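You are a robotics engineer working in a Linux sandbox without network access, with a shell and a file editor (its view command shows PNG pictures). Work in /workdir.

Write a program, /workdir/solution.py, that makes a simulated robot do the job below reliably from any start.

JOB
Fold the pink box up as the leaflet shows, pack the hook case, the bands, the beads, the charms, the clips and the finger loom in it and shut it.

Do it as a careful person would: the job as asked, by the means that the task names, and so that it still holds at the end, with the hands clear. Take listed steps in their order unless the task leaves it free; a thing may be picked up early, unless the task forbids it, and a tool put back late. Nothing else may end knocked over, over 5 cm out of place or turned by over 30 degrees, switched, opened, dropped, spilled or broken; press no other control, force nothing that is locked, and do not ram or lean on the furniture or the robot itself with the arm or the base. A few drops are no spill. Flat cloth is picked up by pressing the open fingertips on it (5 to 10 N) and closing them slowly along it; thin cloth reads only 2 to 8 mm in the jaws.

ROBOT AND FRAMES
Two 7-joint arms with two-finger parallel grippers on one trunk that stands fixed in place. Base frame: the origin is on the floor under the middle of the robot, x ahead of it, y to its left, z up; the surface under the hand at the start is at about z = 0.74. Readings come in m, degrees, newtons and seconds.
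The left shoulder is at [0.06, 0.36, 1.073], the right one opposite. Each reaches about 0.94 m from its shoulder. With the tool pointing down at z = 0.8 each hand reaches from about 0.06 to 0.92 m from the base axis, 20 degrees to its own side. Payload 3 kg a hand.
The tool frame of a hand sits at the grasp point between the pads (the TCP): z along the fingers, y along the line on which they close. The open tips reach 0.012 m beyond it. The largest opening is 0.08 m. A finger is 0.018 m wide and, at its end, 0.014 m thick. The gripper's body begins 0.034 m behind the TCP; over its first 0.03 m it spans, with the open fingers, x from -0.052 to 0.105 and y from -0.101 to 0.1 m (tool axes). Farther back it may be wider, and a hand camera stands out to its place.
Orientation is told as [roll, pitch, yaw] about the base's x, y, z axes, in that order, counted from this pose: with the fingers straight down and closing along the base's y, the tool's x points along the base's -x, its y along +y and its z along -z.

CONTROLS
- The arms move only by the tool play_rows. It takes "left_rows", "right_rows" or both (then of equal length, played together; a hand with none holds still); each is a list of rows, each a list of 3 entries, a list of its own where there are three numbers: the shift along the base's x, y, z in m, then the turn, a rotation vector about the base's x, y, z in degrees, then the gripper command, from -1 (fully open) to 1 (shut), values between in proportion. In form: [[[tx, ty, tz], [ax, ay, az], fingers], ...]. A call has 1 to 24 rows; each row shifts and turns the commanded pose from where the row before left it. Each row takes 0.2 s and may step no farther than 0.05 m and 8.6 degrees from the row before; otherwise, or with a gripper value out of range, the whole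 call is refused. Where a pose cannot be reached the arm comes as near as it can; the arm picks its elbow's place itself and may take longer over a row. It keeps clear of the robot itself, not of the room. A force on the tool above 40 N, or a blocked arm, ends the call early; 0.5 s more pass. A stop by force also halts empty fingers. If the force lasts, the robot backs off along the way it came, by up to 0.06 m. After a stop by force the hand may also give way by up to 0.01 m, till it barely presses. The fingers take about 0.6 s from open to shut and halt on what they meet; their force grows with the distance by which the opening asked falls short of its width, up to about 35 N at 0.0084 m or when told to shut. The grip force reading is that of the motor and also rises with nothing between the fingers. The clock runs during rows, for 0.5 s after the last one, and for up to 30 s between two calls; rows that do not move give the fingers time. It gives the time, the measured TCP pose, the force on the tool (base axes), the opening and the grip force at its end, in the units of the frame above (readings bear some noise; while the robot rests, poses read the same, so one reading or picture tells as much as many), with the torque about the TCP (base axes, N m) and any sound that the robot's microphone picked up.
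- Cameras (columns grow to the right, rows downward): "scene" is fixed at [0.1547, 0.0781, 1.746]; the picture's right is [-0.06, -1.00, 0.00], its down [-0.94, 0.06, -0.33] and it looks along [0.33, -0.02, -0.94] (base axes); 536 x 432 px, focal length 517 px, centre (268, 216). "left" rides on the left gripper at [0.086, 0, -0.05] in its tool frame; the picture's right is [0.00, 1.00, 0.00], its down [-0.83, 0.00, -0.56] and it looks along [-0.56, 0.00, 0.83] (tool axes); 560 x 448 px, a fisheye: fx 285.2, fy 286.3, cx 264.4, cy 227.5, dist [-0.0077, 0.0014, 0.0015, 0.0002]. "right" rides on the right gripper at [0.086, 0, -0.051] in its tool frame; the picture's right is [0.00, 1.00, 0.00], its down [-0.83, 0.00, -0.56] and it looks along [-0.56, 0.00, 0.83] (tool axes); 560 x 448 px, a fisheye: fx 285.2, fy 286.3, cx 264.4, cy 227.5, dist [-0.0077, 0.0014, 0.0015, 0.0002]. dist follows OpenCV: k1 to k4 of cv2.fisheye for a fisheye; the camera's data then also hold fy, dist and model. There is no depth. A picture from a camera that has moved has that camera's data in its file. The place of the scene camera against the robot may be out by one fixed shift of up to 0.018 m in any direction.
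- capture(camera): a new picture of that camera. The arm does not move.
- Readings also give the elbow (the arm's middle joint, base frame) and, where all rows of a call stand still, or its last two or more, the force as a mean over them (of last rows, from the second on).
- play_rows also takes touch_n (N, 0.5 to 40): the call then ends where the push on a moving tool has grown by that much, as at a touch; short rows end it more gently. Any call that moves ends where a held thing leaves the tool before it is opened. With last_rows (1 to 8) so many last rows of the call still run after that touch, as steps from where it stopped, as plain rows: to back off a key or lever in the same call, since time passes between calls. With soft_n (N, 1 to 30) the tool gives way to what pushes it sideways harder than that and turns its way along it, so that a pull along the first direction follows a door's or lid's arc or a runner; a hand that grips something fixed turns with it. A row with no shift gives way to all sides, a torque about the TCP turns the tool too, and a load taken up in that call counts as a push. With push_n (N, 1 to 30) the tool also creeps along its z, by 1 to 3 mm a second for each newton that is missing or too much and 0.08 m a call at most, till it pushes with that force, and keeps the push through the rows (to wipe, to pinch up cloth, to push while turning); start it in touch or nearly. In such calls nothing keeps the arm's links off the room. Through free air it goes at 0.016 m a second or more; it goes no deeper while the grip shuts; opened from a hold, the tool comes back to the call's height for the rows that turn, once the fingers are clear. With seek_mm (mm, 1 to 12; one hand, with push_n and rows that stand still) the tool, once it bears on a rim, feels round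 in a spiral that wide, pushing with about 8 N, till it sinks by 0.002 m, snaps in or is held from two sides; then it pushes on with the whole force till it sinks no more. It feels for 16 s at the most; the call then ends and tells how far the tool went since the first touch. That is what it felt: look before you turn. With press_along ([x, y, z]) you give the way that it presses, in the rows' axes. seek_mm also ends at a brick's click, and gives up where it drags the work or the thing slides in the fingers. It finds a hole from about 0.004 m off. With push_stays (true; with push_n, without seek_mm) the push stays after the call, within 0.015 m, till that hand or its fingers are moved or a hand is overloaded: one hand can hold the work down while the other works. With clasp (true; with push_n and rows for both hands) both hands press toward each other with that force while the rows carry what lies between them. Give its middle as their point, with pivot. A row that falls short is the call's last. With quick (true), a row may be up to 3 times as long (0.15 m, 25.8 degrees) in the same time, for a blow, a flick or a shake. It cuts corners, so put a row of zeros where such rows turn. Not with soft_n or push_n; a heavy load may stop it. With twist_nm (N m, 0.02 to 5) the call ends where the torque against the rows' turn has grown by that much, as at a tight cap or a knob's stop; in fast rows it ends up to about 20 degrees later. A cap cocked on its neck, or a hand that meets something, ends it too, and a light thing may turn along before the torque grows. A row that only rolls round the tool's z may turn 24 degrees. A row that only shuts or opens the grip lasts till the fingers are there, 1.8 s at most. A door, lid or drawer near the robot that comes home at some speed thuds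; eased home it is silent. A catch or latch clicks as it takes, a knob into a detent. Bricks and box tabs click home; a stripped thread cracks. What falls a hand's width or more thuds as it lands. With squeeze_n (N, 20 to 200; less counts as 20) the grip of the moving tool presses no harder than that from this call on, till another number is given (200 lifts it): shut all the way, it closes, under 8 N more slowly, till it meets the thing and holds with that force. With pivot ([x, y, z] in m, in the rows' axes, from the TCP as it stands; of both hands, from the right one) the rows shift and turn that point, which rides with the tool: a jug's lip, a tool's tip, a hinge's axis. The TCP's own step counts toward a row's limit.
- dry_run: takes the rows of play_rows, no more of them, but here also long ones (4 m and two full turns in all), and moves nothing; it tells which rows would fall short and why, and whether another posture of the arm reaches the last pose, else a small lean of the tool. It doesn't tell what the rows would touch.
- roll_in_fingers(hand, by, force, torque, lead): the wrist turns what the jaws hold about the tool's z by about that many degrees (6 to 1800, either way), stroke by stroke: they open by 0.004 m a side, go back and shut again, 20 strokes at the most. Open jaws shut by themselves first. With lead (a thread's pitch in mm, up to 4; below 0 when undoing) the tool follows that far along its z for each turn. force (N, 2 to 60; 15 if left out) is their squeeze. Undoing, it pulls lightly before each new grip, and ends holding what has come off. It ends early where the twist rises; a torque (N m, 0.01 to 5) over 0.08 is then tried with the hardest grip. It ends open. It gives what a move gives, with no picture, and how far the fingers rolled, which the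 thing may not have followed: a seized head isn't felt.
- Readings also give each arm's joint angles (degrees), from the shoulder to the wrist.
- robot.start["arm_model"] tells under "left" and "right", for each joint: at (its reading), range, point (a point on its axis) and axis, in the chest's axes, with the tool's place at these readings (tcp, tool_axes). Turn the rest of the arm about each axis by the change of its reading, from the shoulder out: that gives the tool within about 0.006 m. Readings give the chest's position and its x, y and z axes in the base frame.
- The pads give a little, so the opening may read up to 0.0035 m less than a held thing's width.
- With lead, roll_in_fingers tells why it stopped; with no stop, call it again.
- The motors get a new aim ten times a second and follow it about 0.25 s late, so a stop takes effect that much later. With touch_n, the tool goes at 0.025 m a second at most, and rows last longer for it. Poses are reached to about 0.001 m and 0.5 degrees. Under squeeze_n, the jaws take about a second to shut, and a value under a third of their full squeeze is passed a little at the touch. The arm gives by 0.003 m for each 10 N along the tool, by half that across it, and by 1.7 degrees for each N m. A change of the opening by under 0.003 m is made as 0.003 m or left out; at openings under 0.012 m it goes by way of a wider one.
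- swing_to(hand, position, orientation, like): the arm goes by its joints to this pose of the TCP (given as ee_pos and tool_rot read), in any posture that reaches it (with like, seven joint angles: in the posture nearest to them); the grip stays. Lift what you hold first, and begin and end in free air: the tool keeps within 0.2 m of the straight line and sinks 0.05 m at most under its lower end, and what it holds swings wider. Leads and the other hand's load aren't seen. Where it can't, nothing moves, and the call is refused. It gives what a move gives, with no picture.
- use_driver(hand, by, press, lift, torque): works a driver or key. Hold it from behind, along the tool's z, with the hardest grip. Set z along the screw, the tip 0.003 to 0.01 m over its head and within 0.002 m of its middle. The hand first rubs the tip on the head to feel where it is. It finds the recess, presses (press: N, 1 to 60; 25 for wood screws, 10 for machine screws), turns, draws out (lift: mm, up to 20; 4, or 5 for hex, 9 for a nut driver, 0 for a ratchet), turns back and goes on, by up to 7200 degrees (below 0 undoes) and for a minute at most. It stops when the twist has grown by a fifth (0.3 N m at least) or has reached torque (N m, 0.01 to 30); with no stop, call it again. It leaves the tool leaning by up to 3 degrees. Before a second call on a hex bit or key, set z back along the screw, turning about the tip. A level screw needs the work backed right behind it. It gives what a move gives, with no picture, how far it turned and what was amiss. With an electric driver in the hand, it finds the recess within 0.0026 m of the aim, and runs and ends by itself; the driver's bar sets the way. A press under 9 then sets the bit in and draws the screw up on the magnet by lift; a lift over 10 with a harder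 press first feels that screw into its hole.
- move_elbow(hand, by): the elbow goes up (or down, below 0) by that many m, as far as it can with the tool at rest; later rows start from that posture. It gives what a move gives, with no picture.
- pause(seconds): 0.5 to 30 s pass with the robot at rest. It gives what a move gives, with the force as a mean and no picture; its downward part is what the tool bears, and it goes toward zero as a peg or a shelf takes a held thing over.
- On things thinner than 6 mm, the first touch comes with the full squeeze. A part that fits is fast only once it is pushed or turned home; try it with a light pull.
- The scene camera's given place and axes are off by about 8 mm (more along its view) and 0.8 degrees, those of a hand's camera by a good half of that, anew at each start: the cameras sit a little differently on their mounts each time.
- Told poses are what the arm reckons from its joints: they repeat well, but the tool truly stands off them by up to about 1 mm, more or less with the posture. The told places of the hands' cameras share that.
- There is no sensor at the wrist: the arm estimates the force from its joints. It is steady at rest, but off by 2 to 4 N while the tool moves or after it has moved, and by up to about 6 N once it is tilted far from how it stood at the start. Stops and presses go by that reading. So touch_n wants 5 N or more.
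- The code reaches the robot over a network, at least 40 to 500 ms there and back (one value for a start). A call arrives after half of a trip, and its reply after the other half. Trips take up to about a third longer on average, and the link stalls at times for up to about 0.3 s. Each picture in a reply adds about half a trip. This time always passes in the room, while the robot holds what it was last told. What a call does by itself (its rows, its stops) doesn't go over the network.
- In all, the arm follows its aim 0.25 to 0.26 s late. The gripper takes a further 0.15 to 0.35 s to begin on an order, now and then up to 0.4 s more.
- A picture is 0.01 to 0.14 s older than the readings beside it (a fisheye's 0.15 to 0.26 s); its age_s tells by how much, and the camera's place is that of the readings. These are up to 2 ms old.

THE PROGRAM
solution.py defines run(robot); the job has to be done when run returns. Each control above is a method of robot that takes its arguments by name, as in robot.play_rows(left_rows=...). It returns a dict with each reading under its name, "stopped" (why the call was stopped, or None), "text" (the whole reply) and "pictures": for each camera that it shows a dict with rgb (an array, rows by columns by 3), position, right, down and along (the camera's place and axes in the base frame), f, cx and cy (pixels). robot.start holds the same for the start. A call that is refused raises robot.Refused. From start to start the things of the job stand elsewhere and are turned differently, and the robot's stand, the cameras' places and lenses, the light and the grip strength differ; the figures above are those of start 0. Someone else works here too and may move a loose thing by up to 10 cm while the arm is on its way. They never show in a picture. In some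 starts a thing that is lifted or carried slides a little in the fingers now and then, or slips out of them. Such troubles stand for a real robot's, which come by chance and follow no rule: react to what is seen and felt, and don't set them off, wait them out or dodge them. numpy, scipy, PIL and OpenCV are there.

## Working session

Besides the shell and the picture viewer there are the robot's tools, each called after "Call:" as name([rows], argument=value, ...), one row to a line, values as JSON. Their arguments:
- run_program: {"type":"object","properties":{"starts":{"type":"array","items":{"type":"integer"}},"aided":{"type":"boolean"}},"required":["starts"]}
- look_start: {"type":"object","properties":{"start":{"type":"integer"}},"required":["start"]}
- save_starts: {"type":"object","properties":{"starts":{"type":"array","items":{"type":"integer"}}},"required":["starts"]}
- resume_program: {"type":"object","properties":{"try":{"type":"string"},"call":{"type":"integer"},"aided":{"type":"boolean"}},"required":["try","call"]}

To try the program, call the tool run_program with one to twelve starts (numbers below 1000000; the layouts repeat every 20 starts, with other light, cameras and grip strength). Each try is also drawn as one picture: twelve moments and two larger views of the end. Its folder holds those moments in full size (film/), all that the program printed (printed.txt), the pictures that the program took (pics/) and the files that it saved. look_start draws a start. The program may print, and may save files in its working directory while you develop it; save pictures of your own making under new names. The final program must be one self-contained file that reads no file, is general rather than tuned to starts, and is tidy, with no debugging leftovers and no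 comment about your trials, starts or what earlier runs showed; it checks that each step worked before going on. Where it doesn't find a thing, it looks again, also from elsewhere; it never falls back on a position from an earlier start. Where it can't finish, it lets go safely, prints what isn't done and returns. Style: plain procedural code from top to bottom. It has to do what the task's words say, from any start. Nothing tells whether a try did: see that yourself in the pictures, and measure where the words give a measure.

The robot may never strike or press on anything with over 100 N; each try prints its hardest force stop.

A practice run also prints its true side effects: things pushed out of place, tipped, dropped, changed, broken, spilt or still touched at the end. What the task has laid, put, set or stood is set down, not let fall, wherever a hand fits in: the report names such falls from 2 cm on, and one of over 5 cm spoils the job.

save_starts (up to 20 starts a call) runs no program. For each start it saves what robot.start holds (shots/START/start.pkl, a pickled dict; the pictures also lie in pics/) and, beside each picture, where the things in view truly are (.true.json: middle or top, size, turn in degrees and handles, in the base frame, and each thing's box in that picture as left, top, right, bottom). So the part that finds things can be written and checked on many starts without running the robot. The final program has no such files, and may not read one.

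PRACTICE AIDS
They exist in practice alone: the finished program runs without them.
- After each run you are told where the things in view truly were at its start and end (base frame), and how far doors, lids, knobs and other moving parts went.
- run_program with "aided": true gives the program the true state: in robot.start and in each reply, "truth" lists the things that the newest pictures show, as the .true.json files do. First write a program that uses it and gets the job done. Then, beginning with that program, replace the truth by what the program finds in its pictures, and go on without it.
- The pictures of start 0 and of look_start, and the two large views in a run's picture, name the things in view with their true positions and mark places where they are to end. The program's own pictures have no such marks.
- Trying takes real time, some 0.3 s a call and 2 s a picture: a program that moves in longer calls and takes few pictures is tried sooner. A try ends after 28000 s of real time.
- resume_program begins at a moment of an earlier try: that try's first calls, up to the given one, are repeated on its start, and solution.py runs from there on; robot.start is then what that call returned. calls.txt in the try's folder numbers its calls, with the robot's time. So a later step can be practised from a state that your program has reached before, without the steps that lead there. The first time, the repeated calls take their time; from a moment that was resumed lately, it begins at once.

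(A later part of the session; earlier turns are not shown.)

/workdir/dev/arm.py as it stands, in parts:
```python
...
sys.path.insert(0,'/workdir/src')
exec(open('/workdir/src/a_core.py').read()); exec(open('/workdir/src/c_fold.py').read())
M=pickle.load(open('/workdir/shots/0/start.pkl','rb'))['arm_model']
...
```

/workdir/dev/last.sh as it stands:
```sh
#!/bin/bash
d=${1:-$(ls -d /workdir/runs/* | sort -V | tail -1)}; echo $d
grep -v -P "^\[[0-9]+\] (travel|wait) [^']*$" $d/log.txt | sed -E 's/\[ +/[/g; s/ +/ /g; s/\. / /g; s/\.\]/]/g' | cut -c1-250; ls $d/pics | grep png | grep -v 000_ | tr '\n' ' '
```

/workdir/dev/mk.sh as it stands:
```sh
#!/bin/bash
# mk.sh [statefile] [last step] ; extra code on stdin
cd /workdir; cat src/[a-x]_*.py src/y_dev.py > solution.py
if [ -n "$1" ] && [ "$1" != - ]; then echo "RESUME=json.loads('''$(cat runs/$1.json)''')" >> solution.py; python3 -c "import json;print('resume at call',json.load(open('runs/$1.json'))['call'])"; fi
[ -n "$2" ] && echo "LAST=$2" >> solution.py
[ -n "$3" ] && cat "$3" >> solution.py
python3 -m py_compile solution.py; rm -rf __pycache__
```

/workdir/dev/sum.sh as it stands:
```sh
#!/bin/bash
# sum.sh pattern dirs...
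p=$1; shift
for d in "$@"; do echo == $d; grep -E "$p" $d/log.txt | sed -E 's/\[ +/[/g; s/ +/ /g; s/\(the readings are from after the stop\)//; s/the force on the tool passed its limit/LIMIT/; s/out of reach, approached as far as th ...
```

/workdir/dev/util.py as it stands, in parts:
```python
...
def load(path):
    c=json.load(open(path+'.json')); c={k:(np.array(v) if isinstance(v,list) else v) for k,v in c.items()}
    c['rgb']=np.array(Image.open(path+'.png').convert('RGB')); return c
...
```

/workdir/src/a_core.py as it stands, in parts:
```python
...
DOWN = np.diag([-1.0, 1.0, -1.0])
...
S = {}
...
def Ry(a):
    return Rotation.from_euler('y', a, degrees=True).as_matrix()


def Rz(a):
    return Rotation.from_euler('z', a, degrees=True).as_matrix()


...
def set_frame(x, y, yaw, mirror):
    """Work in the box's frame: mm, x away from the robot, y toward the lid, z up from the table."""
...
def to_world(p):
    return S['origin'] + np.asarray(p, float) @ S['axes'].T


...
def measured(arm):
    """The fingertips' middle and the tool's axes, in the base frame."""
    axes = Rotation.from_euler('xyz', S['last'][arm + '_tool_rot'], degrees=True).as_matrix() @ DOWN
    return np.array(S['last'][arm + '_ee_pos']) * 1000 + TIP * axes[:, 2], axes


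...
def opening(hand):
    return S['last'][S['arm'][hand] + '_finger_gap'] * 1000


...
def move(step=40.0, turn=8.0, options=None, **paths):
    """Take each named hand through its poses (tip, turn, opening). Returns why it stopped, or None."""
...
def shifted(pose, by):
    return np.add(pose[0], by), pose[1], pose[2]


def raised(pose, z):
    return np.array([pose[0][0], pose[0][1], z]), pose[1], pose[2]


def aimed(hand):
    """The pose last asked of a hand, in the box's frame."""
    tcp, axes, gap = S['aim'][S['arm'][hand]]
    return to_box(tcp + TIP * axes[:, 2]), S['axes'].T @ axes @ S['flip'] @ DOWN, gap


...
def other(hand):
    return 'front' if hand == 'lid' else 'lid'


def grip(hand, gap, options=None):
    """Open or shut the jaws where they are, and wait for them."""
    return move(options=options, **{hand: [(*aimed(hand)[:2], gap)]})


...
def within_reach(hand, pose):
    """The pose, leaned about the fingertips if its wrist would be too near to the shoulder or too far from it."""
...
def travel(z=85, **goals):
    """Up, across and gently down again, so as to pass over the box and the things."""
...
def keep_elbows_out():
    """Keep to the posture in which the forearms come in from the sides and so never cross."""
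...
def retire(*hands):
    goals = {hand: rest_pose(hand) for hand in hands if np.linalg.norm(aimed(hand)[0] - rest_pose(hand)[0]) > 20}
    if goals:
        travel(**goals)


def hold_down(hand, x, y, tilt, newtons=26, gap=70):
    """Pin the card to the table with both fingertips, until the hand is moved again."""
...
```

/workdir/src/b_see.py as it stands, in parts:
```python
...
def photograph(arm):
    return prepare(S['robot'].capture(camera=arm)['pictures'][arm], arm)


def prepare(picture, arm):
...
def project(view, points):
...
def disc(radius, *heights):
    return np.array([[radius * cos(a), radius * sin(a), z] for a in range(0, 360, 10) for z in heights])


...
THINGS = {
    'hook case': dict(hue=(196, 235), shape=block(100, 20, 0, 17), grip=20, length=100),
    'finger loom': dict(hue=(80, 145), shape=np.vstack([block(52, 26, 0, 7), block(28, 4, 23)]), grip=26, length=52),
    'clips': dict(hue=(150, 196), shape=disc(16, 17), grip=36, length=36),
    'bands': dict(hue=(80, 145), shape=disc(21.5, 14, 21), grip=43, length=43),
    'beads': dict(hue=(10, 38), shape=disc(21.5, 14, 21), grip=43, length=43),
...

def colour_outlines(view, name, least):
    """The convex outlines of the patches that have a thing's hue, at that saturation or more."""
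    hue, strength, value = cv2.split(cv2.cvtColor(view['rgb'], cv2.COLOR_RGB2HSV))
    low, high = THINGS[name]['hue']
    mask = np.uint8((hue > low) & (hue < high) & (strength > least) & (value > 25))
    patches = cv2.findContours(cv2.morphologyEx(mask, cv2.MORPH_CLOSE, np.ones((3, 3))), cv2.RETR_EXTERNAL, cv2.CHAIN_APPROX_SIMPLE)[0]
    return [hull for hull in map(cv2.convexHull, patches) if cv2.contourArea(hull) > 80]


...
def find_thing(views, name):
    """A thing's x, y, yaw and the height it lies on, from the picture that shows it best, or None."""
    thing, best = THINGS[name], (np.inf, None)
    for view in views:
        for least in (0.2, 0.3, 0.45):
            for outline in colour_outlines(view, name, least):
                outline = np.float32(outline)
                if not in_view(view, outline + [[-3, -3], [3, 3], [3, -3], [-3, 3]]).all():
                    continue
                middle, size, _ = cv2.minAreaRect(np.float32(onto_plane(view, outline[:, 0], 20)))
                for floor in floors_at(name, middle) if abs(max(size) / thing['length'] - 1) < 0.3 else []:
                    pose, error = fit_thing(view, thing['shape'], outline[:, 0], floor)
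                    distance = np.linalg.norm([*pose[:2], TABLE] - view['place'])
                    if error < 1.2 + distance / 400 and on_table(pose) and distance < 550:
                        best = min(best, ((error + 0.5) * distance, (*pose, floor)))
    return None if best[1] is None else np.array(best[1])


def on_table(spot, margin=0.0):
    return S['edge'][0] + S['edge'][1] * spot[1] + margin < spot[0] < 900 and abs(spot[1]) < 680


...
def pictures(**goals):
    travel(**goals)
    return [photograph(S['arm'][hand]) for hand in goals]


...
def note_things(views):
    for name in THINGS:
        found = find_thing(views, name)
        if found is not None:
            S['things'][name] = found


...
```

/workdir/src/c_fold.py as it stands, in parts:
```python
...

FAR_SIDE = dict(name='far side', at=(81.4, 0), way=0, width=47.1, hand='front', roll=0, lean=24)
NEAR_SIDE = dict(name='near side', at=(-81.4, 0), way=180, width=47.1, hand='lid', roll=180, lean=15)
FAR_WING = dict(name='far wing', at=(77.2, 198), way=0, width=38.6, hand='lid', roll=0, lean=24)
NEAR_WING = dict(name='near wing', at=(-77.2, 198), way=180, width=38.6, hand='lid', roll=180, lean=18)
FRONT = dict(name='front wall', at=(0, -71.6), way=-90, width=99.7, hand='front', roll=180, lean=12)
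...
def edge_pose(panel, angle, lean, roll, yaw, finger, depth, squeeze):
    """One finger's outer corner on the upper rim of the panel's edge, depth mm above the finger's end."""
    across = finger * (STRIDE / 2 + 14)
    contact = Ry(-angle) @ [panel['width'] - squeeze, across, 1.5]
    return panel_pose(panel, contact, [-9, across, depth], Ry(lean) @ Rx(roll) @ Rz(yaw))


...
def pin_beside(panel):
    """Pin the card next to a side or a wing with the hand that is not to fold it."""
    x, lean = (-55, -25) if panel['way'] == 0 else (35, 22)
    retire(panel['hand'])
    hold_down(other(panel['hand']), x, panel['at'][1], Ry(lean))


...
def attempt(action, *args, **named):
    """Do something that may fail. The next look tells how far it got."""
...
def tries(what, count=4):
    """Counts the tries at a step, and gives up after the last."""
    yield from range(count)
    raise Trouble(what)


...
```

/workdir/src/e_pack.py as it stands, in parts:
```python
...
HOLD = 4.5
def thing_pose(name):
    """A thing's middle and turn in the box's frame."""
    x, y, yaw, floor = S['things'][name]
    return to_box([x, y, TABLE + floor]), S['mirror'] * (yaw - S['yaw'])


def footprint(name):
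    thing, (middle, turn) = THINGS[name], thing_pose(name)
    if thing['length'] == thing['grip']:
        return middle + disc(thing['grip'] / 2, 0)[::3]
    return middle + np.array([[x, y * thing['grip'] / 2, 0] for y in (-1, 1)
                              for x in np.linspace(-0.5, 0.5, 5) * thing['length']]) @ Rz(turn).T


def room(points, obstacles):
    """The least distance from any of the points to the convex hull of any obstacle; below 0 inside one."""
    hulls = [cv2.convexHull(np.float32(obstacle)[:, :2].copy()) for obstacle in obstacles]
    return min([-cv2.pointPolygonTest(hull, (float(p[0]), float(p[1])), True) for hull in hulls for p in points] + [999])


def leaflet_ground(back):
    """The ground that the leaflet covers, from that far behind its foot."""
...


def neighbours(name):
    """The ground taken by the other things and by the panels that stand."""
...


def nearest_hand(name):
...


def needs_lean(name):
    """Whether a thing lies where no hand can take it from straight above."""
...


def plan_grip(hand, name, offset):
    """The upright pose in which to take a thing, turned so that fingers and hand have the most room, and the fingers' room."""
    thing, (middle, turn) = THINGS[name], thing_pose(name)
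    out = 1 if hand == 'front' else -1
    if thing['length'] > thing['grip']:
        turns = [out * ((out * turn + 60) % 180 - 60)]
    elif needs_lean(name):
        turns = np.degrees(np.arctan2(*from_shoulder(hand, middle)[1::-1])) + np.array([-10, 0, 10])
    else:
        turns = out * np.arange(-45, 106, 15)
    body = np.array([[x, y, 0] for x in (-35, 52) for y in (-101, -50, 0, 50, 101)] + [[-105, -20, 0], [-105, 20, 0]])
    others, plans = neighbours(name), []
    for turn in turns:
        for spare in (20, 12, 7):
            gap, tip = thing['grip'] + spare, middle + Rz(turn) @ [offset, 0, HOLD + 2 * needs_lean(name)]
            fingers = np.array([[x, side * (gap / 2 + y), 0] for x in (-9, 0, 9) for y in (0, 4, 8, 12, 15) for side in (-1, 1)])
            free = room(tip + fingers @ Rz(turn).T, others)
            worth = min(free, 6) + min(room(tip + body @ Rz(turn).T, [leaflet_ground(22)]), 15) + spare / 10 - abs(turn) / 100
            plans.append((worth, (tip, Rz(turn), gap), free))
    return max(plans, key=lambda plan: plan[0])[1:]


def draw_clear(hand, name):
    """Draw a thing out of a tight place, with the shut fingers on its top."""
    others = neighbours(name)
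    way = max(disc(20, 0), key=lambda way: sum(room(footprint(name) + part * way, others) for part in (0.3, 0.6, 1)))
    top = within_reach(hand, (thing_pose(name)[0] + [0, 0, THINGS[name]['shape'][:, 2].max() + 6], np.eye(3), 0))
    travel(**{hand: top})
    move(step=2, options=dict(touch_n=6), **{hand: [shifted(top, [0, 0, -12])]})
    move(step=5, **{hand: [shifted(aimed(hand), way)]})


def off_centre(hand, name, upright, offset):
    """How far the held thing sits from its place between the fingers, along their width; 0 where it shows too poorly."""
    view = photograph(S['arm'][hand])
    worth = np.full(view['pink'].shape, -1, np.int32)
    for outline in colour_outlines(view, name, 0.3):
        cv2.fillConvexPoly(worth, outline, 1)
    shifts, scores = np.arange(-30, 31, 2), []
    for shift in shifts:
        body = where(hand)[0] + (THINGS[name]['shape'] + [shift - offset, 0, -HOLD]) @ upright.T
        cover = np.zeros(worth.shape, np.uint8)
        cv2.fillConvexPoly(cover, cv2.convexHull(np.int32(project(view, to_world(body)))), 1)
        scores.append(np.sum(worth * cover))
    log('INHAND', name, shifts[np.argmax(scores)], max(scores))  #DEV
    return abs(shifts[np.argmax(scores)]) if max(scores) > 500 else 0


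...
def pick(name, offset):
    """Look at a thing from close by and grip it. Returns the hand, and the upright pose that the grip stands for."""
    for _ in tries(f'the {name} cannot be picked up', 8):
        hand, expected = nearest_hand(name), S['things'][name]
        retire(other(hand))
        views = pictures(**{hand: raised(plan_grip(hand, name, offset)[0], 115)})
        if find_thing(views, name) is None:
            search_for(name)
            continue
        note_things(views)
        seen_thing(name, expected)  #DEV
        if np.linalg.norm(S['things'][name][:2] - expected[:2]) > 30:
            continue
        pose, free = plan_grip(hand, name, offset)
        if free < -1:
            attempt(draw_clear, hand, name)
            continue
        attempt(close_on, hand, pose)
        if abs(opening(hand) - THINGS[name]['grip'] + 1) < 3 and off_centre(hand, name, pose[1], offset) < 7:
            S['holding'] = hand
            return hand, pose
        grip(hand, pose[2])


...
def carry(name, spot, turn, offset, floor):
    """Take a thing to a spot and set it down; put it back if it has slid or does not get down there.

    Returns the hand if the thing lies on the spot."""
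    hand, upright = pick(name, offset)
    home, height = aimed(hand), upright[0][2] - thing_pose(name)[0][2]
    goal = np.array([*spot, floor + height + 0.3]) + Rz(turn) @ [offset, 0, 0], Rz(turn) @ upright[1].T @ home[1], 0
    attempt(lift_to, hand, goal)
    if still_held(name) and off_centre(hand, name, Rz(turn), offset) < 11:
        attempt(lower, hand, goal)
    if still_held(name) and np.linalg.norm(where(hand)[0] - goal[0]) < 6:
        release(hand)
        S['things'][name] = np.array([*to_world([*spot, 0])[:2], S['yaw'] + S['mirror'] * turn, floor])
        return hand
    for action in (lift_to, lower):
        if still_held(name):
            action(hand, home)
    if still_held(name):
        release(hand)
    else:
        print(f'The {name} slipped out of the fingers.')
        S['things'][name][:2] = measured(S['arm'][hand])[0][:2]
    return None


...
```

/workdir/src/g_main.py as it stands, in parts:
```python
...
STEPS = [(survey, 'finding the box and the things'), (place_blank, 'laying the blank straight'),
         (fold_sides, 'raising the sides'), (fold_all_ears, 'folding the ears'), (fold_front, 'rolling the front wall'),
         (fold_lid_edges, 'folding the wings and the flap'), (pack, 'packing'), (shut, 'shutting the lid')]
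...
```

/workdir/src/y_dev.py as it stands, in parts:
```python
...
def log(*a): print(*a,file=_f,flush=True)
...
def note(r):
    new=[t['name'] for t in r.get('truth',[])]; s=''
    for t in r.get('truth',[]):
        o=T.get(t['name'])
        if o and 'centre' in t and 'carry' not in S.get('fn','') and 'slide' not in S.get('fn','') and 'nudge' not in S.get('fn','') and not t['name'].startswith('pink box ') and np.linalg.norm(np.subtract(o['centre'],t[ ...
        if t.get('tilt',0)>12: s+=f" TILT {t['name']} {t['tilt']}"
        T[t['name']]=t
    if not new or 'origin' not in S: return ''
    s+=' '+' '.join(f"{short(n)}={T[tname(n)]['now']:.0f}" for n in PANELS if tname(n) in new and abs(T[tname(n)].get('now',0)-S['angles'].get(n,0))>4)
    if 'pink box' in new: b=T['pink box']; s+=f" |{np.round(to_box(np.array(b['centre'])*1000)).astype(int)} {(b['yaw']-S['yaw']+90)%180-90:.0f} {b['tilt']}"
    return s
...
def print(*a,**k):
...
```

```bash
cd /workdir; cat > /tmp/x2.py <<'E'
def margin(panel, pin):
    hand=panel['hand']; up=[0,0,55]
    retire('front','lid'); keep_elbows_out()
    travel(**{other(hand): shifted(pin,up)})
    a=np.degrees(7.0/panel['width'])
    pose=shifted(edge_pose(panel,a,-max(a,6),-1,6,1,4,-25),up)
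    st=travel(**{hand: pose})
    way=-S['axes']@Rz(panel['way'])[:,0]*0.003
    r=S['robot'].dry_run(**{S['arm'][hand]+'_rows':[[way.tolist(),[0,0,0],0.5]]*24})
    m=re.search(r'row (\d+)[^\n]{0,90}',r['text'])
    return (st or '')[:40], (int(m[1])*3-25, m[0][:70]) if m else 'free'
def fold_lid_edges():
    for x in (536,440,385):
        set_frame(x,-115,0,1)
        P=lambda x,y,R:(np.array([x,y,7.]),R,70)
        for nm,panel,pin in (('now',NEAR_WING,P(35,198,Ry(22))),('y165',NEAR_WING,P(35,165,Ry(22))),('x50y165',NEAR_WING,P(50,165,Ry(22))),
                             ('turn15',NEAR_WING,P(50,175,Rz(-15)@Ry(25))),('swap',dict(NEAR_WING,hand='front'),P(35,198,Ry(22))),('far',FAR_WING,P(-55,198,Ry(-25)))):
            try: log('MARGIN',x,nm,margin(panel,pin))
            except Exception as e: log('MARGIN',x,nm,'ERR',e)
    set_frame(536,-35,0,1)
    log('MARGIN side near',margin(NEAR_SIDE,P(35,0,Ry(22)))); log('MARGIN side far',margin(FAR_SIDE,P(-55,0,Ry(-25))))
    set_frame(340,-35,0,1)
    log('MARGIN side near',margin(NEAR_SIDE,P(35,0,Ry(22)))); log('MARGIN side far',margin(FAR_SIDE,P(-55,0,Ry(-25))))
E
dev/mk.sh 081_start308/state5 5 /tmp/x2.py
```

```text
resume at call 245
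```

Call:
resume_program(try="081_start308", call=245, aided=true)

```text
start 308: the program ran to its end; ended at 592 s after 75 calls; force stops 0; side effects: none; picture: runs/083_start308/film.png
truly, at the start (base frame, m): pink box middle [0.604, -0.026, 0.741], turned -16.0 degrees; hook case middle [0.732, -0.243, 0.748], turned -72.0 degrees; pink box inside top [0.605, -0.024, 0.743], turned -16.0 degrees; bands middle [0.444, 0.082, 0.75], turned 131.0 degrees; beads middle [0.495, 0.386, 0.75], turned 154.0 degrees; charms middle [0.553, 0.284, 0.75], turned -47.0 degrees; clips middle [0.494, -0.248, 0.748], turned -36.0 degrees; finger loom middle [0.421, -0.082, 0.751], turned 52.0 degrees; pink box inner wall middle [0.564, -0.169, 0.741], turned to 0.0 degrees (shut 90.0, open 0.0); pink box wall top middle [0.571, -0.143, 0.741], turned to -0.0 degrees (shut 90.0, open 0.0); pink box left lid wing middle [0.564, 0.181, 0.741], turned to 0.0 degrees (shut 90.0, open 0.0); pink box front wall middle [0.578, -0.118, 0.741], turned to -0.0 degrees (shut 90.0, open 0.0); pink box left front ear middle [0.477, -0.091, 0.741], turned to -0.0 degrees (shut 90.0, open 0.0); pink box lid flap middle [0.678, 0.235, 0.741], turned to 0.0 degrees (shut 90.0, open 0.0); pink box left back ear middle [0.529, 0.094, 0.741], turned to 0.0 degrees (shut 90.0, open 0.0); pink box lid middle [0.654, 0.152, 0.741], turned to 0.0 degrees (shut 90.0, open 0.0)
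truly, at the end (base frame, m): pink box middle [0.537, -0.114, 0.742], turned 0.0 degrees; hook case middle [0.676, -0.3, 0.748], turned -180.0 degrees; pink box inside top [0.537, -0.112, 0.743], turned 0.0 degrees; bands middle [0.659, 0.32, 0.75], turned 131.0 degrees; clips middle [0.48, -0.34, 0.748], turned -36.0 degrees; finger loom middle [0.558, -0.319, 0.751], turned 0.0 degrees; pink box wall top middle [0.537, -0.183, 0.789], turned to 87.7 degrees (shut 90.0, open 0.0); pink box front wall middle [0.537, -0.186, 0.765], turned to 89.4 degrees (shut 90.0, open 0.0); pink box inner wall middle [0.537, -0.179, 0.766], turned to 91.5 degrees (shut 90.0, open 0.0); pink box lid flap middle [0.539, 0.151, 0.755], turned to 44.9 degrees (shut 90.0, open 0.0); pink box left side middle [0.456, -0.114, 0.765], turned to 89.1 degrees (shut 90.0, open 0.0); pink box left lid wing middle [0.461, 0.074, 0.759], turned to 90.0 degrees (shut 90.0, open 0.0); pink box right side middle [0.619, -0.114, 0.765], turned to 89.1 degrees (shut 90.0, open 0.0); pink box lid middle [0.538, 0.071, 0.741], turned to 0.0 degrees (shut 90.0, open 0.0); pink box left back ear middle [0.482, -0.047, 0.765], turned to 92.4 degrees (shut 90.0, open 0.0); pink box right lid wing middle [0.614, 0.074, 0.759], turned to 93.4 degrees (shut 90.0, open 0.0)
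truly, parts that move: pink box inner wall turns from 90 (shut) to 0 (open) degrees: 0 at the start, 0 to 92.2 on the way, 91.5 at the end; pink box wall top turns from 90 (shut) to 0 (open) degrees: -0 at the start, -0 to 88.4 on the way, 87.7 at the end; pink box left lid wing turns from 90 (shut) to 0 (open) degrees: 0 at the start, 0 to 158.3 on the way, 90 at the end; pink box front wall turns from 90 (shut) to 0 (open) degrees: -0 at the start, -0 to 89.5 on the way, 89.4 at the end; pink box left front ear turns from 90 (shut) to 0 (open) degrees: -0 at the start, -0 to 89.6 on the way, 89.6 at the end; pink box lid flap turns from 90 (shut) to 0 (open) degrees: 0 at the start, 0 to 90.9 on the way, 44.9 at the end; pink box left back ear turns from 90 (shut) to 0 (open) degrees: 0 at the start, 0 to 92.5 on the way, 92.4 at the end; pink box lid turns from 90 (shut) to 0 (open) degrees: 0 at the start, 0 to 0.2 on the way, 0 at the end
The box is folded, packed and shut.
```

```bash
cd /workdir; dev/last.sh | grep -E "MARGIN|PRINT" | cut -c1-190
```

```text
PRINT The box is folded, packed and shut.
```

```bash
cd /workdir; echo "STEPS[5]=(fold_lid_edges,'x')" >> /tmp/x2.py; dev/mk.sh 081_start308/state5 5 /tmp/x2.py
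```

```text
resume at call 245
```

Call:
resume_program(try="081_start308", call=245, aided=true)

```text
start 308: the program ran to its end; ended at 748 s after 141 calls; force stops 0; side effects: none; picture: runs/084_start308/film.png
truly, at the start (base frame, m): pink box middle [0.604, -0.026, 0.741], turned -16.0 degrees; hook case middle [0.732, -0.243, 0.748], turned -72.0 degrees; pink box inside top [0.605, -0.024, 0.743], turned -16.0 degrees; bands middle [0.444, 0.082, 0.75], turned 131.0 degrees; beads middle [0.495, 0.386, 0.75], turned 154.0 degrees; charms middle [0.553, 0.284, 0.75], turned -47.0 degrees; clips middle [0.494, -0.248, 0.748], turned -36.0 degrees; finger loom middle [0.421, -0.082, 0.751], turned 52.0 degrees; pink box inner wall middle [0.564, -0.169, 0.741], turned to 0.0 degrees (shut 90.0, open 0.0); pink box wall top middle [0.571, -0.143, 0.741], turned to -0.0 degrees (shut 90.0, open 0.0); pink box left lid wing middle [0.564, 0.181, 0.741], turned to 0.0 degrees (shut 90.0, open 0.0); pink box front wall middle [0.578, -0.118, 0.741], turned to -0.0 degrees (shut 90.0, open 0.0); pink box left front ear middle [0.477, -0.091, 0.741], turned to -0.0 degrees (shut 90.0, open 0.0); pink box lid flap middle [0.678, 0.235, 0.741], turned to 0.0 degrees (shut 90.0, open 0.0); pink box left back ear middle [0.529, 0.094, 0.741], turned to 0.0 degrees (shut 90.0, open 0.0); pink box lid middle [0.654, 0.152, 0.741], turned to 0.0 degrees (shut 90.0, open 0.0)
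truly, at the end (base frame, m): pink box middle [0.532, -0.034, 0.742], turned -3.0 degrees; hook case middle [0.676, -0.3, 0.748], turned -180.0 degrees; pink box inside top [0.532, -0.032, 0.743], turned -3.0 degrees; bands middle [0.659, 0.32, 0.75], turned 131.0 degrees; beads middle [0.495, 0.386, 0.75], turned 154.0 degrees; charms middle [0.599, 0.38, 0.75], turned -47.0 degrees; clips middle [0.48, -0.34, 0.748], turned -36.0 degrees; finger loom middle [0.558, -0.319, 0.751], turned 0.0 degrees; pink box lid flap middle [0.548, 0.236, 0.742], turned to 0.1 degrees (shut 90.0, open 0.0); pink box left lid wing middle [0.449, 0.159, 0.742], turned to 0.2 degrees (shut 90.0, open 0.0); pink box lid middle [0.543, 0.151, 0.742], turned to 0.0 degrees (shut 90.0, open 0.0); pink box wall top middle [0.528, -0.103, 0.789], turned to 88.3 degrees (shut 90.0, open 0.0); pink box left front ear middle [0.476, -0.099, 0.765], turned to 89.6 degrees (shut 90.0, open 0.0); pink box front wall middle [0.528, -0.106, 0.765], turned to 89.4 degrees (shut 90.0, open 0.0); pink box inner wall middle [0.528, -0.099, 0.766], turned to 90.8 degrees (shut 90.0, open 0.0); pink box right front ear middle [0.581, -0.106, 0.765], turned to 89.6 degrees (shut 90.0, open 0.0)
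truly, parts that move: pink box inner wall turns from 90 (shut) to 0 (open) degrees: 0 at the start, 0 to 90.8 on the way, 90.8 at the end; pink box wall top turns from 90 (shut) to 0 (open) degrees: -0 at the start, -0 to 88.3 on the way, 88.3 at the end; pink box left lid wing turns from 90 (shut) to 0 (open) degrees: 0 at the start, 0 to 0.2 on the way, 0.2 at the end; pink box front wall turns from 90 (shut) to 0 (open) degrees: -0 at the start, -0 to 89.4 on the way, 89.4 at the end; pink box left front ear turns from 90 (shut) to 0 (open) degrees: -0 at the start, -0 to 89.6 on the way, 89.6 at the end; pink box lid flap turns from 90 (shut) to 0 (open) degrees: 0 at the start, 0 to 0.1 on the way, 0.1 at the end; pink box left back ear turns from 90 (shut) to 0 (open) degrees: 0 at the start, 0 to 92.5 on the way, 92.5 at the end; pink box lid turns from 90 (shut) to 0 (open) degrees: 0 at the start, 0 to 0 on the way, 0 at the end
The box is folded, packed and shut.
```

```bash
cd /workdir; dev/last.sh | grep -E "MARGIN|PRINT" | cut -c1-190
```

```text
MARGIN 536 now ('', (8, 'row 11, 12, 13, 14, 15, 16, 17, 18, 19, 20, 21, 22, 23, 24 (row 11: th'))
MARGIN 536 y165 ('', (20, 'row 15, 16, 17, 18, 19, 20, 21, 22, 23, 24 (row 15: the arm would meet'))
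MARGIN 536 x50y165 ('', (32, 'row 19, 20, 21, 22, 23, 24 (row 19: the arm would meet the other arm; '))
MARGIN 536 turn15 ('', 'free')
MARGIN 536 swap ('', (8, 'row 11, 12, 13, 14, 15, 16, 17, 18, 19, 20, 21, 22, 23, 24 (row 11: th'))
MARGIN 536 far ('', 'free')
MARGIN 440 now ('', (17, 'row 14, 15, 16, 17, 18, 19, 20, 21, 22, 23, 24 (row 14: the arm would '))
MARGIN 440 y165 ('', 'free')
MARGIN 440 x50y165 ('', 'free')
MARGIN 440 turn15 ('', 'free')
MARGIN 440 swap ('', (14, 'row 13, 14, 15, 16, 17, 18, 19, 20, 21, 22, 23, 24 (row 13: the arm wo'))
MARGIN 440 far ('', 'free')
MARGIN 385 now ('', (41, 'row 22, 23, 24 (row 22: the arm would meet the other arm; short by 0.0'))
MARGIN 385 y165 ('', 'free')
MARGIN 385 x50y165 ('', 'free')
MARGIN 385 turn15 ('', 'free')
MARGIN 385 swap ('', (17, 'row 14, 15, 16, 17, 18, 19, 20, 21, 22, 23, 24 (row 14: the arm would '))
MARGIN 385 far ('', 'free')
MARGIN side near ('', (32, 'row 19, 20, 21, 22, 23, 24 (row 19: the arm would meet the other arm; '))
MARGIN side far ('', 'free')
MARGIN side near ('', 'free')
MARGIN side far ('', 'free')
PRINT The box is folded, packed and shut.
```

```bash
cd /workdir; cat runs/081_start303/pics/377_left.json | head -c 600; echo; cat > dev/inhand.py <<'E'
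import sys,glob,json,re,collections
import numpy as np,cv2
from PIL import Image
exec(open('src/a_core.py').read()+open('src/b_see.py').read())
res=collections.defaultdict(lambda:collections.defaultdict(list))
for d in sorted(glob.glob('runs/08[01]_*')):
    L=open(d+'/log.txt').read().split('\n'); pics=[p for p in sorted(glob.glob(d+'/pics/*.png')) if '/000_' not in p]
    J={j['n']:j for j in map(json.loads,open(d+'/joints.txt'))}
    st=sorted(glob.glob(d+'/state*.json'))[-1]; S['mount']={k:np.array(v) for k,v in json.load(open(st))['S']['mount'].items()}
    k=-1; step=0
    for i,l in enumerate(L):
        m=re.match(r'\[(\d+)\] STEP (\d)',l)
        if m: step=int(m[2])
        m=re.match(r'\[(\d+)\] cap (\w+)',l)
        if not m: continue
        k+=1
        h=re.match(r'INHAND (\D+) (-?\d+) (\d+)',L[i+1])
        if not h: continue
        name,arm=h[1].rstrip(' -'),m[2]; name=name.strip()
        pic=json.load(open(pics[k][:-4]+'.json')); pic['rgb']=np.array(Image.open(pics[k]).convert('RGB'))
        view=prepare(pic,arm); S['last']=J[int(m[1])-1]; tip,axes=measured(arm)
        if axes[2,2]>-0.995: continue
        offset={'finger loom':-13,'hook case':-12}.get(name,0)*(step==6)
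        up=axes@DOWN
        hue,strength,value=cv2.split(cv2.cvtColor(view['rgb'],cv2.COLOR_RGB2HSV)); lo,hi=THINGS[name]['hue']
        mask=np.uint8((hue>lo)&(hue<hi)&(strength>.3)&(value>25))
        W={}
        w=np.full(mask.shape,-1,np.int32)
        for o in colour_outlines(view,name,0.3): cv2.fillConvexPoly(w,o,1)
        W['hull']=w
        for nm,kk in (('open7',7),('open11',11)):
            mm=cv2.morphologyEx(mask,cv2.MORPH_CLOSE,np.ones((3,3))); cs=cv2.findContours(mm,cv2.RETR_EXTERNAL,cv2.CHAIN_APPROX_SIMPLE)[0]
            f=np.zeros_like(mask); cv2.drawContours(f,cs,-1,1,-1); W['fill']=f.astype(np.int32)*2-1
        sh=np.arange(-30,31,2); C=[]
        for s in sh:
            c=np.zeros(mask.shape,np.uint8); cv2.fillConvexPoly(c,cv2.convexHull(np.int32(project(view,tip+(THINGS[name]['shape']+[s-offset,0,-4.5])@up.T))),1); C.append(c)
        for nm,w in W.items(): res[name][nm].append(int(sh[np.argmax([np.sum(w*c) for c in C])]))
for n in res:
    for v in res[n]: print(n,v,sorted(collections.Counter(res[n][v]).items()))
E
python3 dev/inhand.py
```

```text
{"position": [0.3239, 0.4828, 0.8072], "right": [0.0043, 1.0, 0.0056], "down": [0.8281, -0.0068, 0.5605], "along": [0.5606, 0.0022, -0.8281], "f": 285.2, "cx": 264.4, "cy": 227.5, "fy": 286.3, "dist": [-0.0077, 0.0014, 0.0015, 0.0002], "model": "fisheye", "age_s": 0.204}
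finger loom hull [(0, 1), (2, 37), (4, 10), (6, 6)]
finger loom fill [(0, 2), (2, 36), (4, 11), (6, 5)]
clips hull [(0, 8), (2, 25), (4, 11), (6, 5)]
clips fill [(0, 6), (2, 27), (4, 11), (6, 5)]
charms hull [(-4, 1), (-2, 6), (0, 30), (2, 3)]
charms fill [(-4, 1), (-2, 1), (0, 32), (2, 6)]
bands hull [(-4, 1), (-2, 18), (0, 15), (2, 4)]
bands fill [(-2, 12), (0, 22), (2, 4)]
beads hull [(-10, 2), (-8, 6), (-6, 3), (-4, 13), (-2, 16), (0, 4)]
beads fill [(-6, 1), (-4, 6), (-2, 21), (0, 16)]
hook case hull [(-4, 2), (-2, 3), (0, 12), (2, 33), (4, 3), (6, 1)]
hook case fill [(-4, 2), (-2, 3), (0, 11), (2, 33), (4, 4), (6, 1)]
```

```bash
cd /workdir; python3 - <<'E'
def sub(f,a,b):
    s=open(f).read(); assert s.count(a)==1,(f,a,s.count(a)); open(f,'w').write(s.replace(a,b))
B,C,P='src/b_see.py','src/c_fold.py','src/e_pack.py'
sub(B,'''def colour_outlines(view, name, least):
    """The convex outlines of the patches''','''def colour_outlines(view, name, least):
    """The outlines of the patches''')
sub(B,"return [hull for hull in map(cv2.convexHull, patches) if cv2.contourArea(hull) > 80]","return [patch for patch in patches if cv2.contourArea(cv2.convexHull(patch)) > 80]")
sub(B,"outline = np.float32(outline)\n","outline = np.float32(cv2.convexHull(outline))\n")
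sub(C,"roll=0, lean=24)\nNEAR_SIDE","roll=0, lean=24, pin=(-55, 0, -25))\nNEAR_SIDE")
sub(C,"roll=180, lean=15)","roll=180, lean=15, pin=(35, 0, 22))")
sub(C,"hand='lid', roll=0, lean=24)","hand='lid', roll=0, lean=24, pin=(-55, 198, -25))")
sub(C,"roll=180, lean=18)","roll=180, lean=18, pin=(45, 172, 22))")
sub(C,'''    x, lean = (-55, -25) if panel['way'] == 0 else (35, 22)
    retire(panel['hand'])
    hold_down(other(panel['hand']), x, panel['at'][1], Ry(lean))''','''    x, y, lean = panel['pin']
    retire(panel['hand'])
    hold_down(other(panel['hand']), x, y, Ry(lean))''')
sub(C,"FAR_SIDE = dict(","# at: the crease; way: outward from it; roll, lean: the folding hand's; pin: the other hand's x, y and lean\nFAR_SIDE = dict(")
sub(P,'''            gap, tip = thing['grip'] + spare, middle + Rz(turn) @ [offset, 0, HOLD + 2 * needs_lean(name)]
''','''            gap, tip = thing['grip'] + spare, middle + Rz(turn) @ [offset, 0, 0]
            tilt = within_reach(hand, (tip, Rz(turn), gap))[1]
            height = max(HOLD, 2.5 + np.abs(tilt[2, :2]) @ [9, gap / 2 + 14])
''')
sub(P,'''            worth = min(free, 6) + min(room(tip + body @ Rz(turn).T, [leaflet_ground(22)]), 15) + spare / 10 - abs(turn) / 100
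            plans.append((worth, (tip, Rz(turn), gap), free))''','''            to_leaflet = room(tip + body @ Rz(turn).T, [leaflet_ground(22)])
            worth = min(free, 6) + min(to_leaflet, 15) + spare / 10 - 1.5 * height - abs(turn) / 100
            plans.append((worth, (tip + [0, 0, height], Rz(turn), gap), free))''')
sub(P,'''    others = neighbours(name)
    way = max(disc(20, 0), key=lambda way: sum(room(footprint(name) + part * way, others) for part in (0.3, 0.6, 1)))
    top = within_reach(hand, (thing_pose(name)[0] + [0, 0, THINGS[name]['shape'][:, 2].max() + 6], np.eye(3), 0))
''','''    others, middle = neighbours(name), thing_pose(name)[0]
    ways = [way for way in disc(20, 0) if on_table(to_world(middle + way), 50) or way[0] > 10]
    way = max(ways, key=lambda way: sum(room(footprint(name) + part * way, others) for part in (0.3, 0.6, 1)))
    top = within_reach(hand, (middle + [0, 0, THINGS[name]['shape'][:, 2].max() + 8], np.eye(3), 0))
''')
sub(P,"[shifted(top, [0, 0, -12])]","[shifted(top, [0, 0, -14])]")
sub(P,'''def off_centre(hand, name, upright, offset):
    """How far the held thing sits from its place between the fingers, along their width; 0 where it shows too poorly."""
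    view = photograph(S['arm'][hand])
    worth = np.full(view['pink'].shape, -1, np.int32)
    for outline in colour_outlines(view, name, 0.3):
        cv2.fillConvexPoly(worth, outline, 1)
''','''def off_centre(hand, name, upright, seat):
    """How far the fingertips are from their seat on the held thing, along their width; 0 where it shows too poorly."""
    view = photograph(S['arm'][hand])
    worth = np.full(view['pink'].shape, -1, np.int32)
    cv2.drawContours(worth, colour_outlines(view, name, 0.3), -1, 1, cv2.FILLED)
''')
sub(P,"(THINGS[name]['shape'] + [shift - offset, 0, -HOLD]) @ upright.T","(THINGS[name]['shape'] - seat + [shift, 0, 0]) @ upright.T")
sub(P,"return abs(shifts[np.argmax(scores)]) if","return shifts[np.argmax(scores)] if")
sub(P,'''Returns the hand, and the upright pose that the grip stands for."""
    for _ in tries(f'the {name} cannot be picked up', 8):''','''

    Returns the hand, its axes if it were upright, the fingertips' seat on the thing and how far from it they seem."""
    misses = 0
    for _ in tries(f'the {name} cannot be picked up', 12):''')
sub(P,"and grip it. \n","and grip it.\n")
sub(P,'''        if free < -1:
            attempt(draw_clear, hand, name)
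            continue
        attempt(close_on, hand, pose)
        if abs(opening(hand) - THINGS[name]['grip'] + 1) < 3 and off_centre(hand, name, pose[1], offset) < 7:
            S['holding'] = hand
            return hand, pose
        grip(hand, pose[2])
''','''        if free < -1 or misses % 4 == 3:
            attempt(draw_clear, hand, name)
            misses += 1
            continue
        attempt(close_on, hand, pose)
        if abs(opening(hand) - THINGS[name]['grip'] + 1) < 3:
            seat = (pose[0] - thing_pose(name)[0]) @ pose[1]
            off = off_centre(hand, name, pose[1], seat)
            if abs(off) < 7 + 2 * misses:
                S['holding'] = hand
                return hand, pose[1], seat, off
        grip(hand, pose[2])
        misses += 1
''')
sub(P,'''    hand, upright = pick(name, offset)
    home, height = aimed(hand), upright[0][2] - thing_pose(name)[0][2]
    goal = np.array([*spot, floor + height + 0.3]) + Rz(turn) @ [offset, 0, 0], Rz(turn) @ upright[1].T @ home[1], 0
''','''    hand, upright, seat, off = pick(name, offset)
    home = aimed(hand)
    goal = np.array([*spot, floor + 0.3]) + Rz(turn) @ seat, Rz(turn) @ upright.T @ home[1], 0
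''')
sub(P,"off_centre(hand, name, Rz(turn), offset) < 11","abs(off_centre(hand, name, Rz(turn), seat) - off) < 9")
sub('src/y_dev.py',"        if t.get('tilt',0)>12:","        if o and t['name']=='leaflet' and np.linalg.norm(np.subtract(o['centre'],t['centre']))>.0015: s+=f\" MOVED leaflet {np.round(np.subtract(t['centre'],o['centre'])*1000)}\"\n        if t.get('tilt',0)>12:")
E
cat > /tmp/x3.py <<'E'
def test():
    for name in THINGS:
        hand=nearest_hand(name); retire(other(hand))
        def see():
            views = pictures(**{hand: raised(plan_grip(hand, name, 0)[0], 115)}); note_things(views); return S['things'][name].copy()
        a=see(); attempt(draw_clear,hand,name); b=see(); log('DRAWN',name,b-a)
STEPS[1]=(test,'x')
E
dev/mk.sh - 1 /tmp/x3.py
```

```text
(no output)
```

Call:
run_program(starts=[318,314], aided=true)

```text
start 318: the program ran to its end; ended at 107 s after 66 calls; force stops 0; side effects: none; picture: runs/085_start318/film.png
truly, at the start (base frame, m): pink box middle [0.44, -0.077, 0.741], turned -156.0 degrees; hook case middle [0.342, -0.243, 0.748], turned -64.0 degrees; pink box inside top [0.441, -0.079, 0.743], turned -156.0 degrees; bands middle [0.305, 0.217, 0.75], turned -74.0 degrees; beads middle [0.414, 0.266, 0.75], turned -40.0 degrees; charms middle [0.549, 0.272, 0.75], turned 86.0 degrees; clips middle [0.266, -0.317, 0.748], turned 9.0 degrees; finger loom middle [0.348, -0.395, 0.751], turned 126.0 degrees; pink box left front ear middle [0.498, 0.054, 0.741], turned to -0.0 degrees (shut 90.0, open 0.0); leaflet middle [0.757, 0.006, 0.873], turned -85.0 degrees; pink box lid flap middle [0.548, -0.326, 0.741], turned to 0.0 degrees (shut 90.0, open 0.0); pink box left side middle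 [0.537, -0.036, 0.741], turned to -0.0 degrees (shut 90.0, open 0.0); pink box lid middle [0.514, -0.247, 0.741], turned to 0.0 degrees (shut 90.0, open 0.0); pink box left lid wing middle [0.602, -0.212, 0.741], turned to 0.0 degrees (shut 90.0, open 0.0); pink box inner wall middle [0.381, 0.059, 0.741], turned to 0.0 degrees (shut 90.0, open 0.0); pink box wall top middle [0.392, 0.035, 0.741], turned to -0.0 degrees (shut 90.0, open 0.0)
truly, at the end (base frame, m): pink box middle [0.44, -0.077, 0.741], turned -156.0 degrees; hook case middle [0.343, -0.243, 0.748], turned -64.0 degrees; pink box inside top [0.441, -0.079, 0.743], turned -156.0 degrees; bands middle [0.302, 0.215, 0.75], turned -74.0 degrees; beads middle [0.415, 0.268, 0.75], turned -40.0 degrees; charms middle [0.55, 0.272, 0.75], turned 86.0 degrees; clips middle [0.267, -0.316, 0.748], turned 9.0 degrees; finger loom middle [0.349, -0.395, 0.751], turned 126.0 degrees; pink box right lid wing middle [0.429, -0.288, 0.741], turned to 0.0 degrees (shut 90.0, open 0.0); pink box lid flap middle [0.548, -0.326, 0.741], turned to 0.0 degrees (shut 90.0, open 0.0); pink box lid middle [0.514, -0.247, 0.741], turned to 0.0 degrees (shut 90.0, open 0.0); pink box right back ear middle [0.382, -0.206, 0.741], turned to 0.0 degrees (shut 90.0, open 0.0); pink box back wall middle [0.478, -0.165, 0.741], turned to -0.0 degrees (shut 90.0, open 0.0); pink box left lid wing middle [0.602, -0.212, 0.741], turned to 0.0 degrees (shut 90.0, open 0.0); pink box right side middle [0.344, -0.119, 0.741], turned to -0.0 degrees (shut 90.0, open 0.0); pink box left back ear middle [0.574, -0.122, 0.741], turned to 0.0 degrees (shut 90.0, open 0.0)
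truly, parts that move: pink box left front ear turns from 90 (shut) to 0 (open) degrees: -0 at the start, -0 to -0 on the way, -0 at the end; pink box lid flap turns from 90 (shut) to 0 (open) degrees: 0 at the start, 0 to 0 on the way, 0 at the end; pink box left side turns from 90 (shut) to 0 (open) degrees: -0 at the start, -0 to -0 on the way, -0 at the end; pink box lid turns from 90 (shut) to 0 (open) degrees: 0 at the start, 0 to 0 on the way, 0 at the end; pink box left lid wing turns from 90 (shut) to 0 (open) degrees: 0 at the start, 0 to 0 on the way, 0 at the end; pink box inner wall turns from 90 (shut) to 0 (open) degrees: 0 at the start, 0 to 0 on the way, 0 at the end; pink box wall top turns from 90 (shut) to 0 (open) degrees: -0 at the start, -0 to -0 on the way, -0 at the end; pink box front wall turns from 90 (shut) to 0 (open) degrees: -0 at the start, -0 to -0 on the way, -0 at the end
The box is folded, packed and shut.

start 314: the program ran to its end; ended at 123 s after 66 calls; force stops 0; side effects: none; picture: runs/085_start314/film.png
truly, at the start (base frame, m): pink box middle [0.577, 0.083, 0.741], turned 19.0 degrees; hook case middle [0.632, -0.212, 0.748], turned 41.0 degrees; pink box inside top [0.577, 0.085, 0.743], turned 19.0 degrees; bands middle [0.569, 0.451, 0.75], turned -179.0 degrees; beads middle [0.682, 0.341, 0.75], turned 88.0 degrees; charms middle [0.509, 0.514, 0.75], turned -7.0 degrees; clips middle [0.474, -0.137, 0.748], turned 178.0 degrees; finger loom middle [0.469, -0.195, 0.751], turned 152.0 degrees; pink box inner wall middle [0.626, -0.057, 0.741], turned to 0.0 degrees (shut 90.0, open 0.0); pink box wall top middle [0.617, -0.032, 0.741], turned to -0.0 degrees (shut 90.0, open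 0.0); pink box front wall middle [0.609, -0.007, 0.741], turned to -0.0 degrees (shut 90.0, open 0.0); pink box right front ear middle [0.709, 0.025, 0.741], turned to -0.0 degrees (shut 90.0, open 0.0); pink box left front ear middle [0.51, -0.043, 0.741], turned to -0.0 degrees (shut 90.0, open 0.0); pink box right side middle [0.677, 0.118, 0.741], turned to -0.0 degrees (shut 90.0, open 0.0); pink box left side middle [0.478, 0.049, 0.741], turned to -0.0 degrees (shut 90.0, open 0.0); leaflet middle [0.835, 0.179, 0.873], turned -91.0 degrees
truly, at the end (base frame, m): pink box middle [0.577, 0.083, 0.741], turned 19.0 degrees; hook case middle [0.632, -0.212, 0.748], turned 41.0 degrees; pink box inside top [0.577, 0.085, 0.743], turned 19.0 degrees; bands middle [0.57, 0.45, 0.75], turned -180.0 degrees; beads middle [0.683, 0.341, 0.75], turned 88.0 degrees; charms middle [0.507, 0.515, 0.75], turned -7.0 degrees; clips middle [0.475, -0.135, 0.748], turned 178.0 degrees; finger loom middle [0.469, -0.195, 0.751], turned 152.0 degrees; pink box lid flap middle [0.489, 0.339, 0.741], turned to 0.0 degrees (shut 90.0, open 0.0); pink box lid middle [0.517, 0.258, 0.741], turned to -0.0 degrees (shut 90.0, open 0.0); pink box left lid wing middle [0.426, 0.23, 0.741], turned to 0.0 degrees (shut 90.0, open 0.0); pink box right lid wing middle [0.606, 0.292, 0.741], turned to 0.0 degrees (shut 90.0, open 0.0); pink box back wall middle [0.546, 0.173, 0.741], turned to -0.0 degrees (shut 90.0, open 0.0); pink box left back ear middle [0.447, 0.139, 0.741], turned to 0.0 degrees (shut 90.0, open 0.0); pink box right back ear middle [0.646, 0.207, 0.741], turned to 0.0 degrees (shut 90.0, open 0.0); pink box left side middle [0.478, 0.049, 0.741], turned to -0.0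 degrees (shut 90.0, open 0.0)
truly, parts that move: pink box inner wall turns from 90 (shut) to 0 (open) degrees: 0 at the start, 0 to 0 on the way, 0 at the end; pink box wall top turns from 90 (shut) to 0 (open) degrees: -0 at the start, -0 to -0 on the way, -0 at the end; pink box front wall turns from 90 (shut) to 0 (open) degrees: -0 at the start, -0 to -0 on the way, -0 at the end; pink box right front ear turns from 90 (shut) to 0 (open) degrees: -0 at the start, -0 to -0 on the way, -0 at the end; pink box left front ear turns from 90 (shut) to 0 (open) degrees: -0 at the start, -0 to -0 on the way, -0 at the end; pink box right side turns from 90 (shut) to 0 (open) degrees: -0 at the start, -0 to -0 on the way, -0 at the end; pink box left side turns from 90 (shut) to 0 (open) degrees: -0 at the start, -0 to -0 on the way, -0 at the end; pink box back wall turns from 90 (shut) to 0 (open) degrees: -0 at the start, -0 to -0 on the way, -0 at the end
The box is folded, packed and shut.
```

```bash
cd /workdir; N=60 dev/sum.sh "DRAWN|draw_clear<|PRINT|TILT" runs/085_* | cut -c1-130
```

```text
== runs/085_start314
[20] draw_clear<attempt f[96.8 -177.2 17. ] F[0 0 2] g0 ["stopped in row 6 (right hand): the force on the tool changed by as much 
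[21] draw_clear<attempt f[115.1 -184.1 17.3] F[-2 1 -1] g0 |[43 118 1] 19 0
DRAWN hook case [0.9 0.3 0. 0. ]
[28] draw_clear<attempt f[-64.4 -160.5 22.5] F[0 1 1] g0 ["stopped in row 6 (right hand): the force on the tool changed by as much
[29] draw_clear<attempt f[-75.2 -178.2 22.7] F[-1 1 0] g0 |[43 118 1] 19 0
DRAWN finger loom [-0.4 -0.3 -0.3 0. ]
[36] draw_clear<attempt f[-60.2 -101.7 17.1] F[-1 0 2] g0 ["stopped in row 6 (right hand): the force on the tool changed by as muc
[37] draw_clear<attempt f[-50.6 -84.5 16.8] F[-2 -1 -1] g0 |[43 118 1] 19 0
DRAWN clips [1.3 1.4 -170.1 0. ]
[45] draw_clear<attempt l[35.8 486.3 21.6] F[-1 0 2] g0 ["stopped in row 6 (left hand): the force on the tool changed by as much a
[46] draw_clear<attempt l[48.5 470.8 21.8] F[-2 1 1] g0 |[43 118 1] 19 0
DRAWN bands [1.7 -1.7 90.5 0. ]
[53] draw_clear<attempt l[148.6 375.2 21.8] F[-2 0 2] g0 ["stopped in row 6 (left hand): the force on the tool changed by as much 
[54] draw_clear<attempt l[161.7 359.5 21.9] F[-2 0 1] g0 |[43 118 1] 19 0
DRAWN beads [0.1 -0.2 74.9 0. ]
[61] draw_clear<attempt l[-24.1 548. 21.5] F[0 -1 2] g0 ["stopped in row 6 (left hand): the force on the tool changed by as much a
[62] draw_clear<attempt l[-40. 561.4 21.7] F[0 -1 0] g0 |[43 118 1] 19 0
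DRAWN charms [-1.8 1.3 -15.1 0. ]
PRINT The box is folded, packed and shut.
== runs/085_start318
[20] draw_clear<attempt l[-87.4 275.7 18.4] F[3 0 2] g0 ["stopped in row 5 (right hand): the force on the tool changed by as much 
[21] draw_clear<attempt l[-75. 260.7 18.2] F[0 0 -3] g0 |[10 112 1] 24 0
DRAWN hook case [0.4 0.7 -0.1 0. ]
[28] draw_clear<attempt l[-80.7 429.5 24.6] F[1 -1 0] g0 ["stopped in row 6 (right hand): the force on the tool changed by as much
[29] draw_clear<attempt l[-68.2 444.3 24.1] F[1 -1 -2] g0 |[10 112 1] 24 0
DRAWN finger loom [1.1 -0.5 0. 0. ]
[36] draw_clear<attempt l[-163.6 349.8 22.9] F[2 -1 -1] g0 ["stopped in row 3 (right hand): the force on the tool changed by as mu
[37] draw_clear<attempt l[-153.7 332.3 23. ] F[3 -1 -1] g0 |[10 112 1] 24 0
DRAWN clips [0.7 0.7 -110.3 0. ]
[45] draw_clear<attempt f[-124. -182.5 24.5] F[0 1 1] g0 ["stopped in row 4 (left hand): the force on the tool changed by as much 
[46] draw_clear<attempt f[-142.9 -176.5 24.5] F[0 -1 2] g0 |[10 112 1] 24 0
DRAWN bands [-3. -1.6 -13.9 0. ]
[53] draw_clear<attempt f[-17.3 -232.3 21.2] F[0 -1 0] g0 ["stopped in row 6 (left hand): the force on the tool changed by as much
[54] draw_clear<attempt f[-13.7 -251.8 21.5] F[-1 2 1] g0 |[10 112 1] 24 0
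DRAWN beads [1. 1.9 139.7 0. ]
[61] draw_clear<attempt f[119.5 -237.9 21.4] F[0 -1 -1] g0 ["stopped in row 7 (left hand): the force on the tool changed by as muc
[62] draw_clear<attempt f[139.9 -238. 21.4] F[0 0 1] g0 |[10 112 1] 24 0
DRAWN charms [0.4 -0. -60.1 0. ]
PRINT The box is folded, packed and shut.
```

```bash
cd /workdir; python3 - <<'E'
def sub(f,a,b):
    s=open(f).read(); assert s.count(a)==1,(f,a,s.count(a)); open(f,'w').write(s.replace(a,b))
P='src/e_pack.py'
sub(P,"    move(step=5, **{hand: [shifted(aimed(hand), way)]})\n","    pressing = shifted(aimed(hand), [0, 0, -3])\n    move(step=3, **{hand: [pressing, shifted(pressing, way)]})\n")
E
dev/mk.sh - 1 /tmp/x3.py
```

```text
(no output)
```

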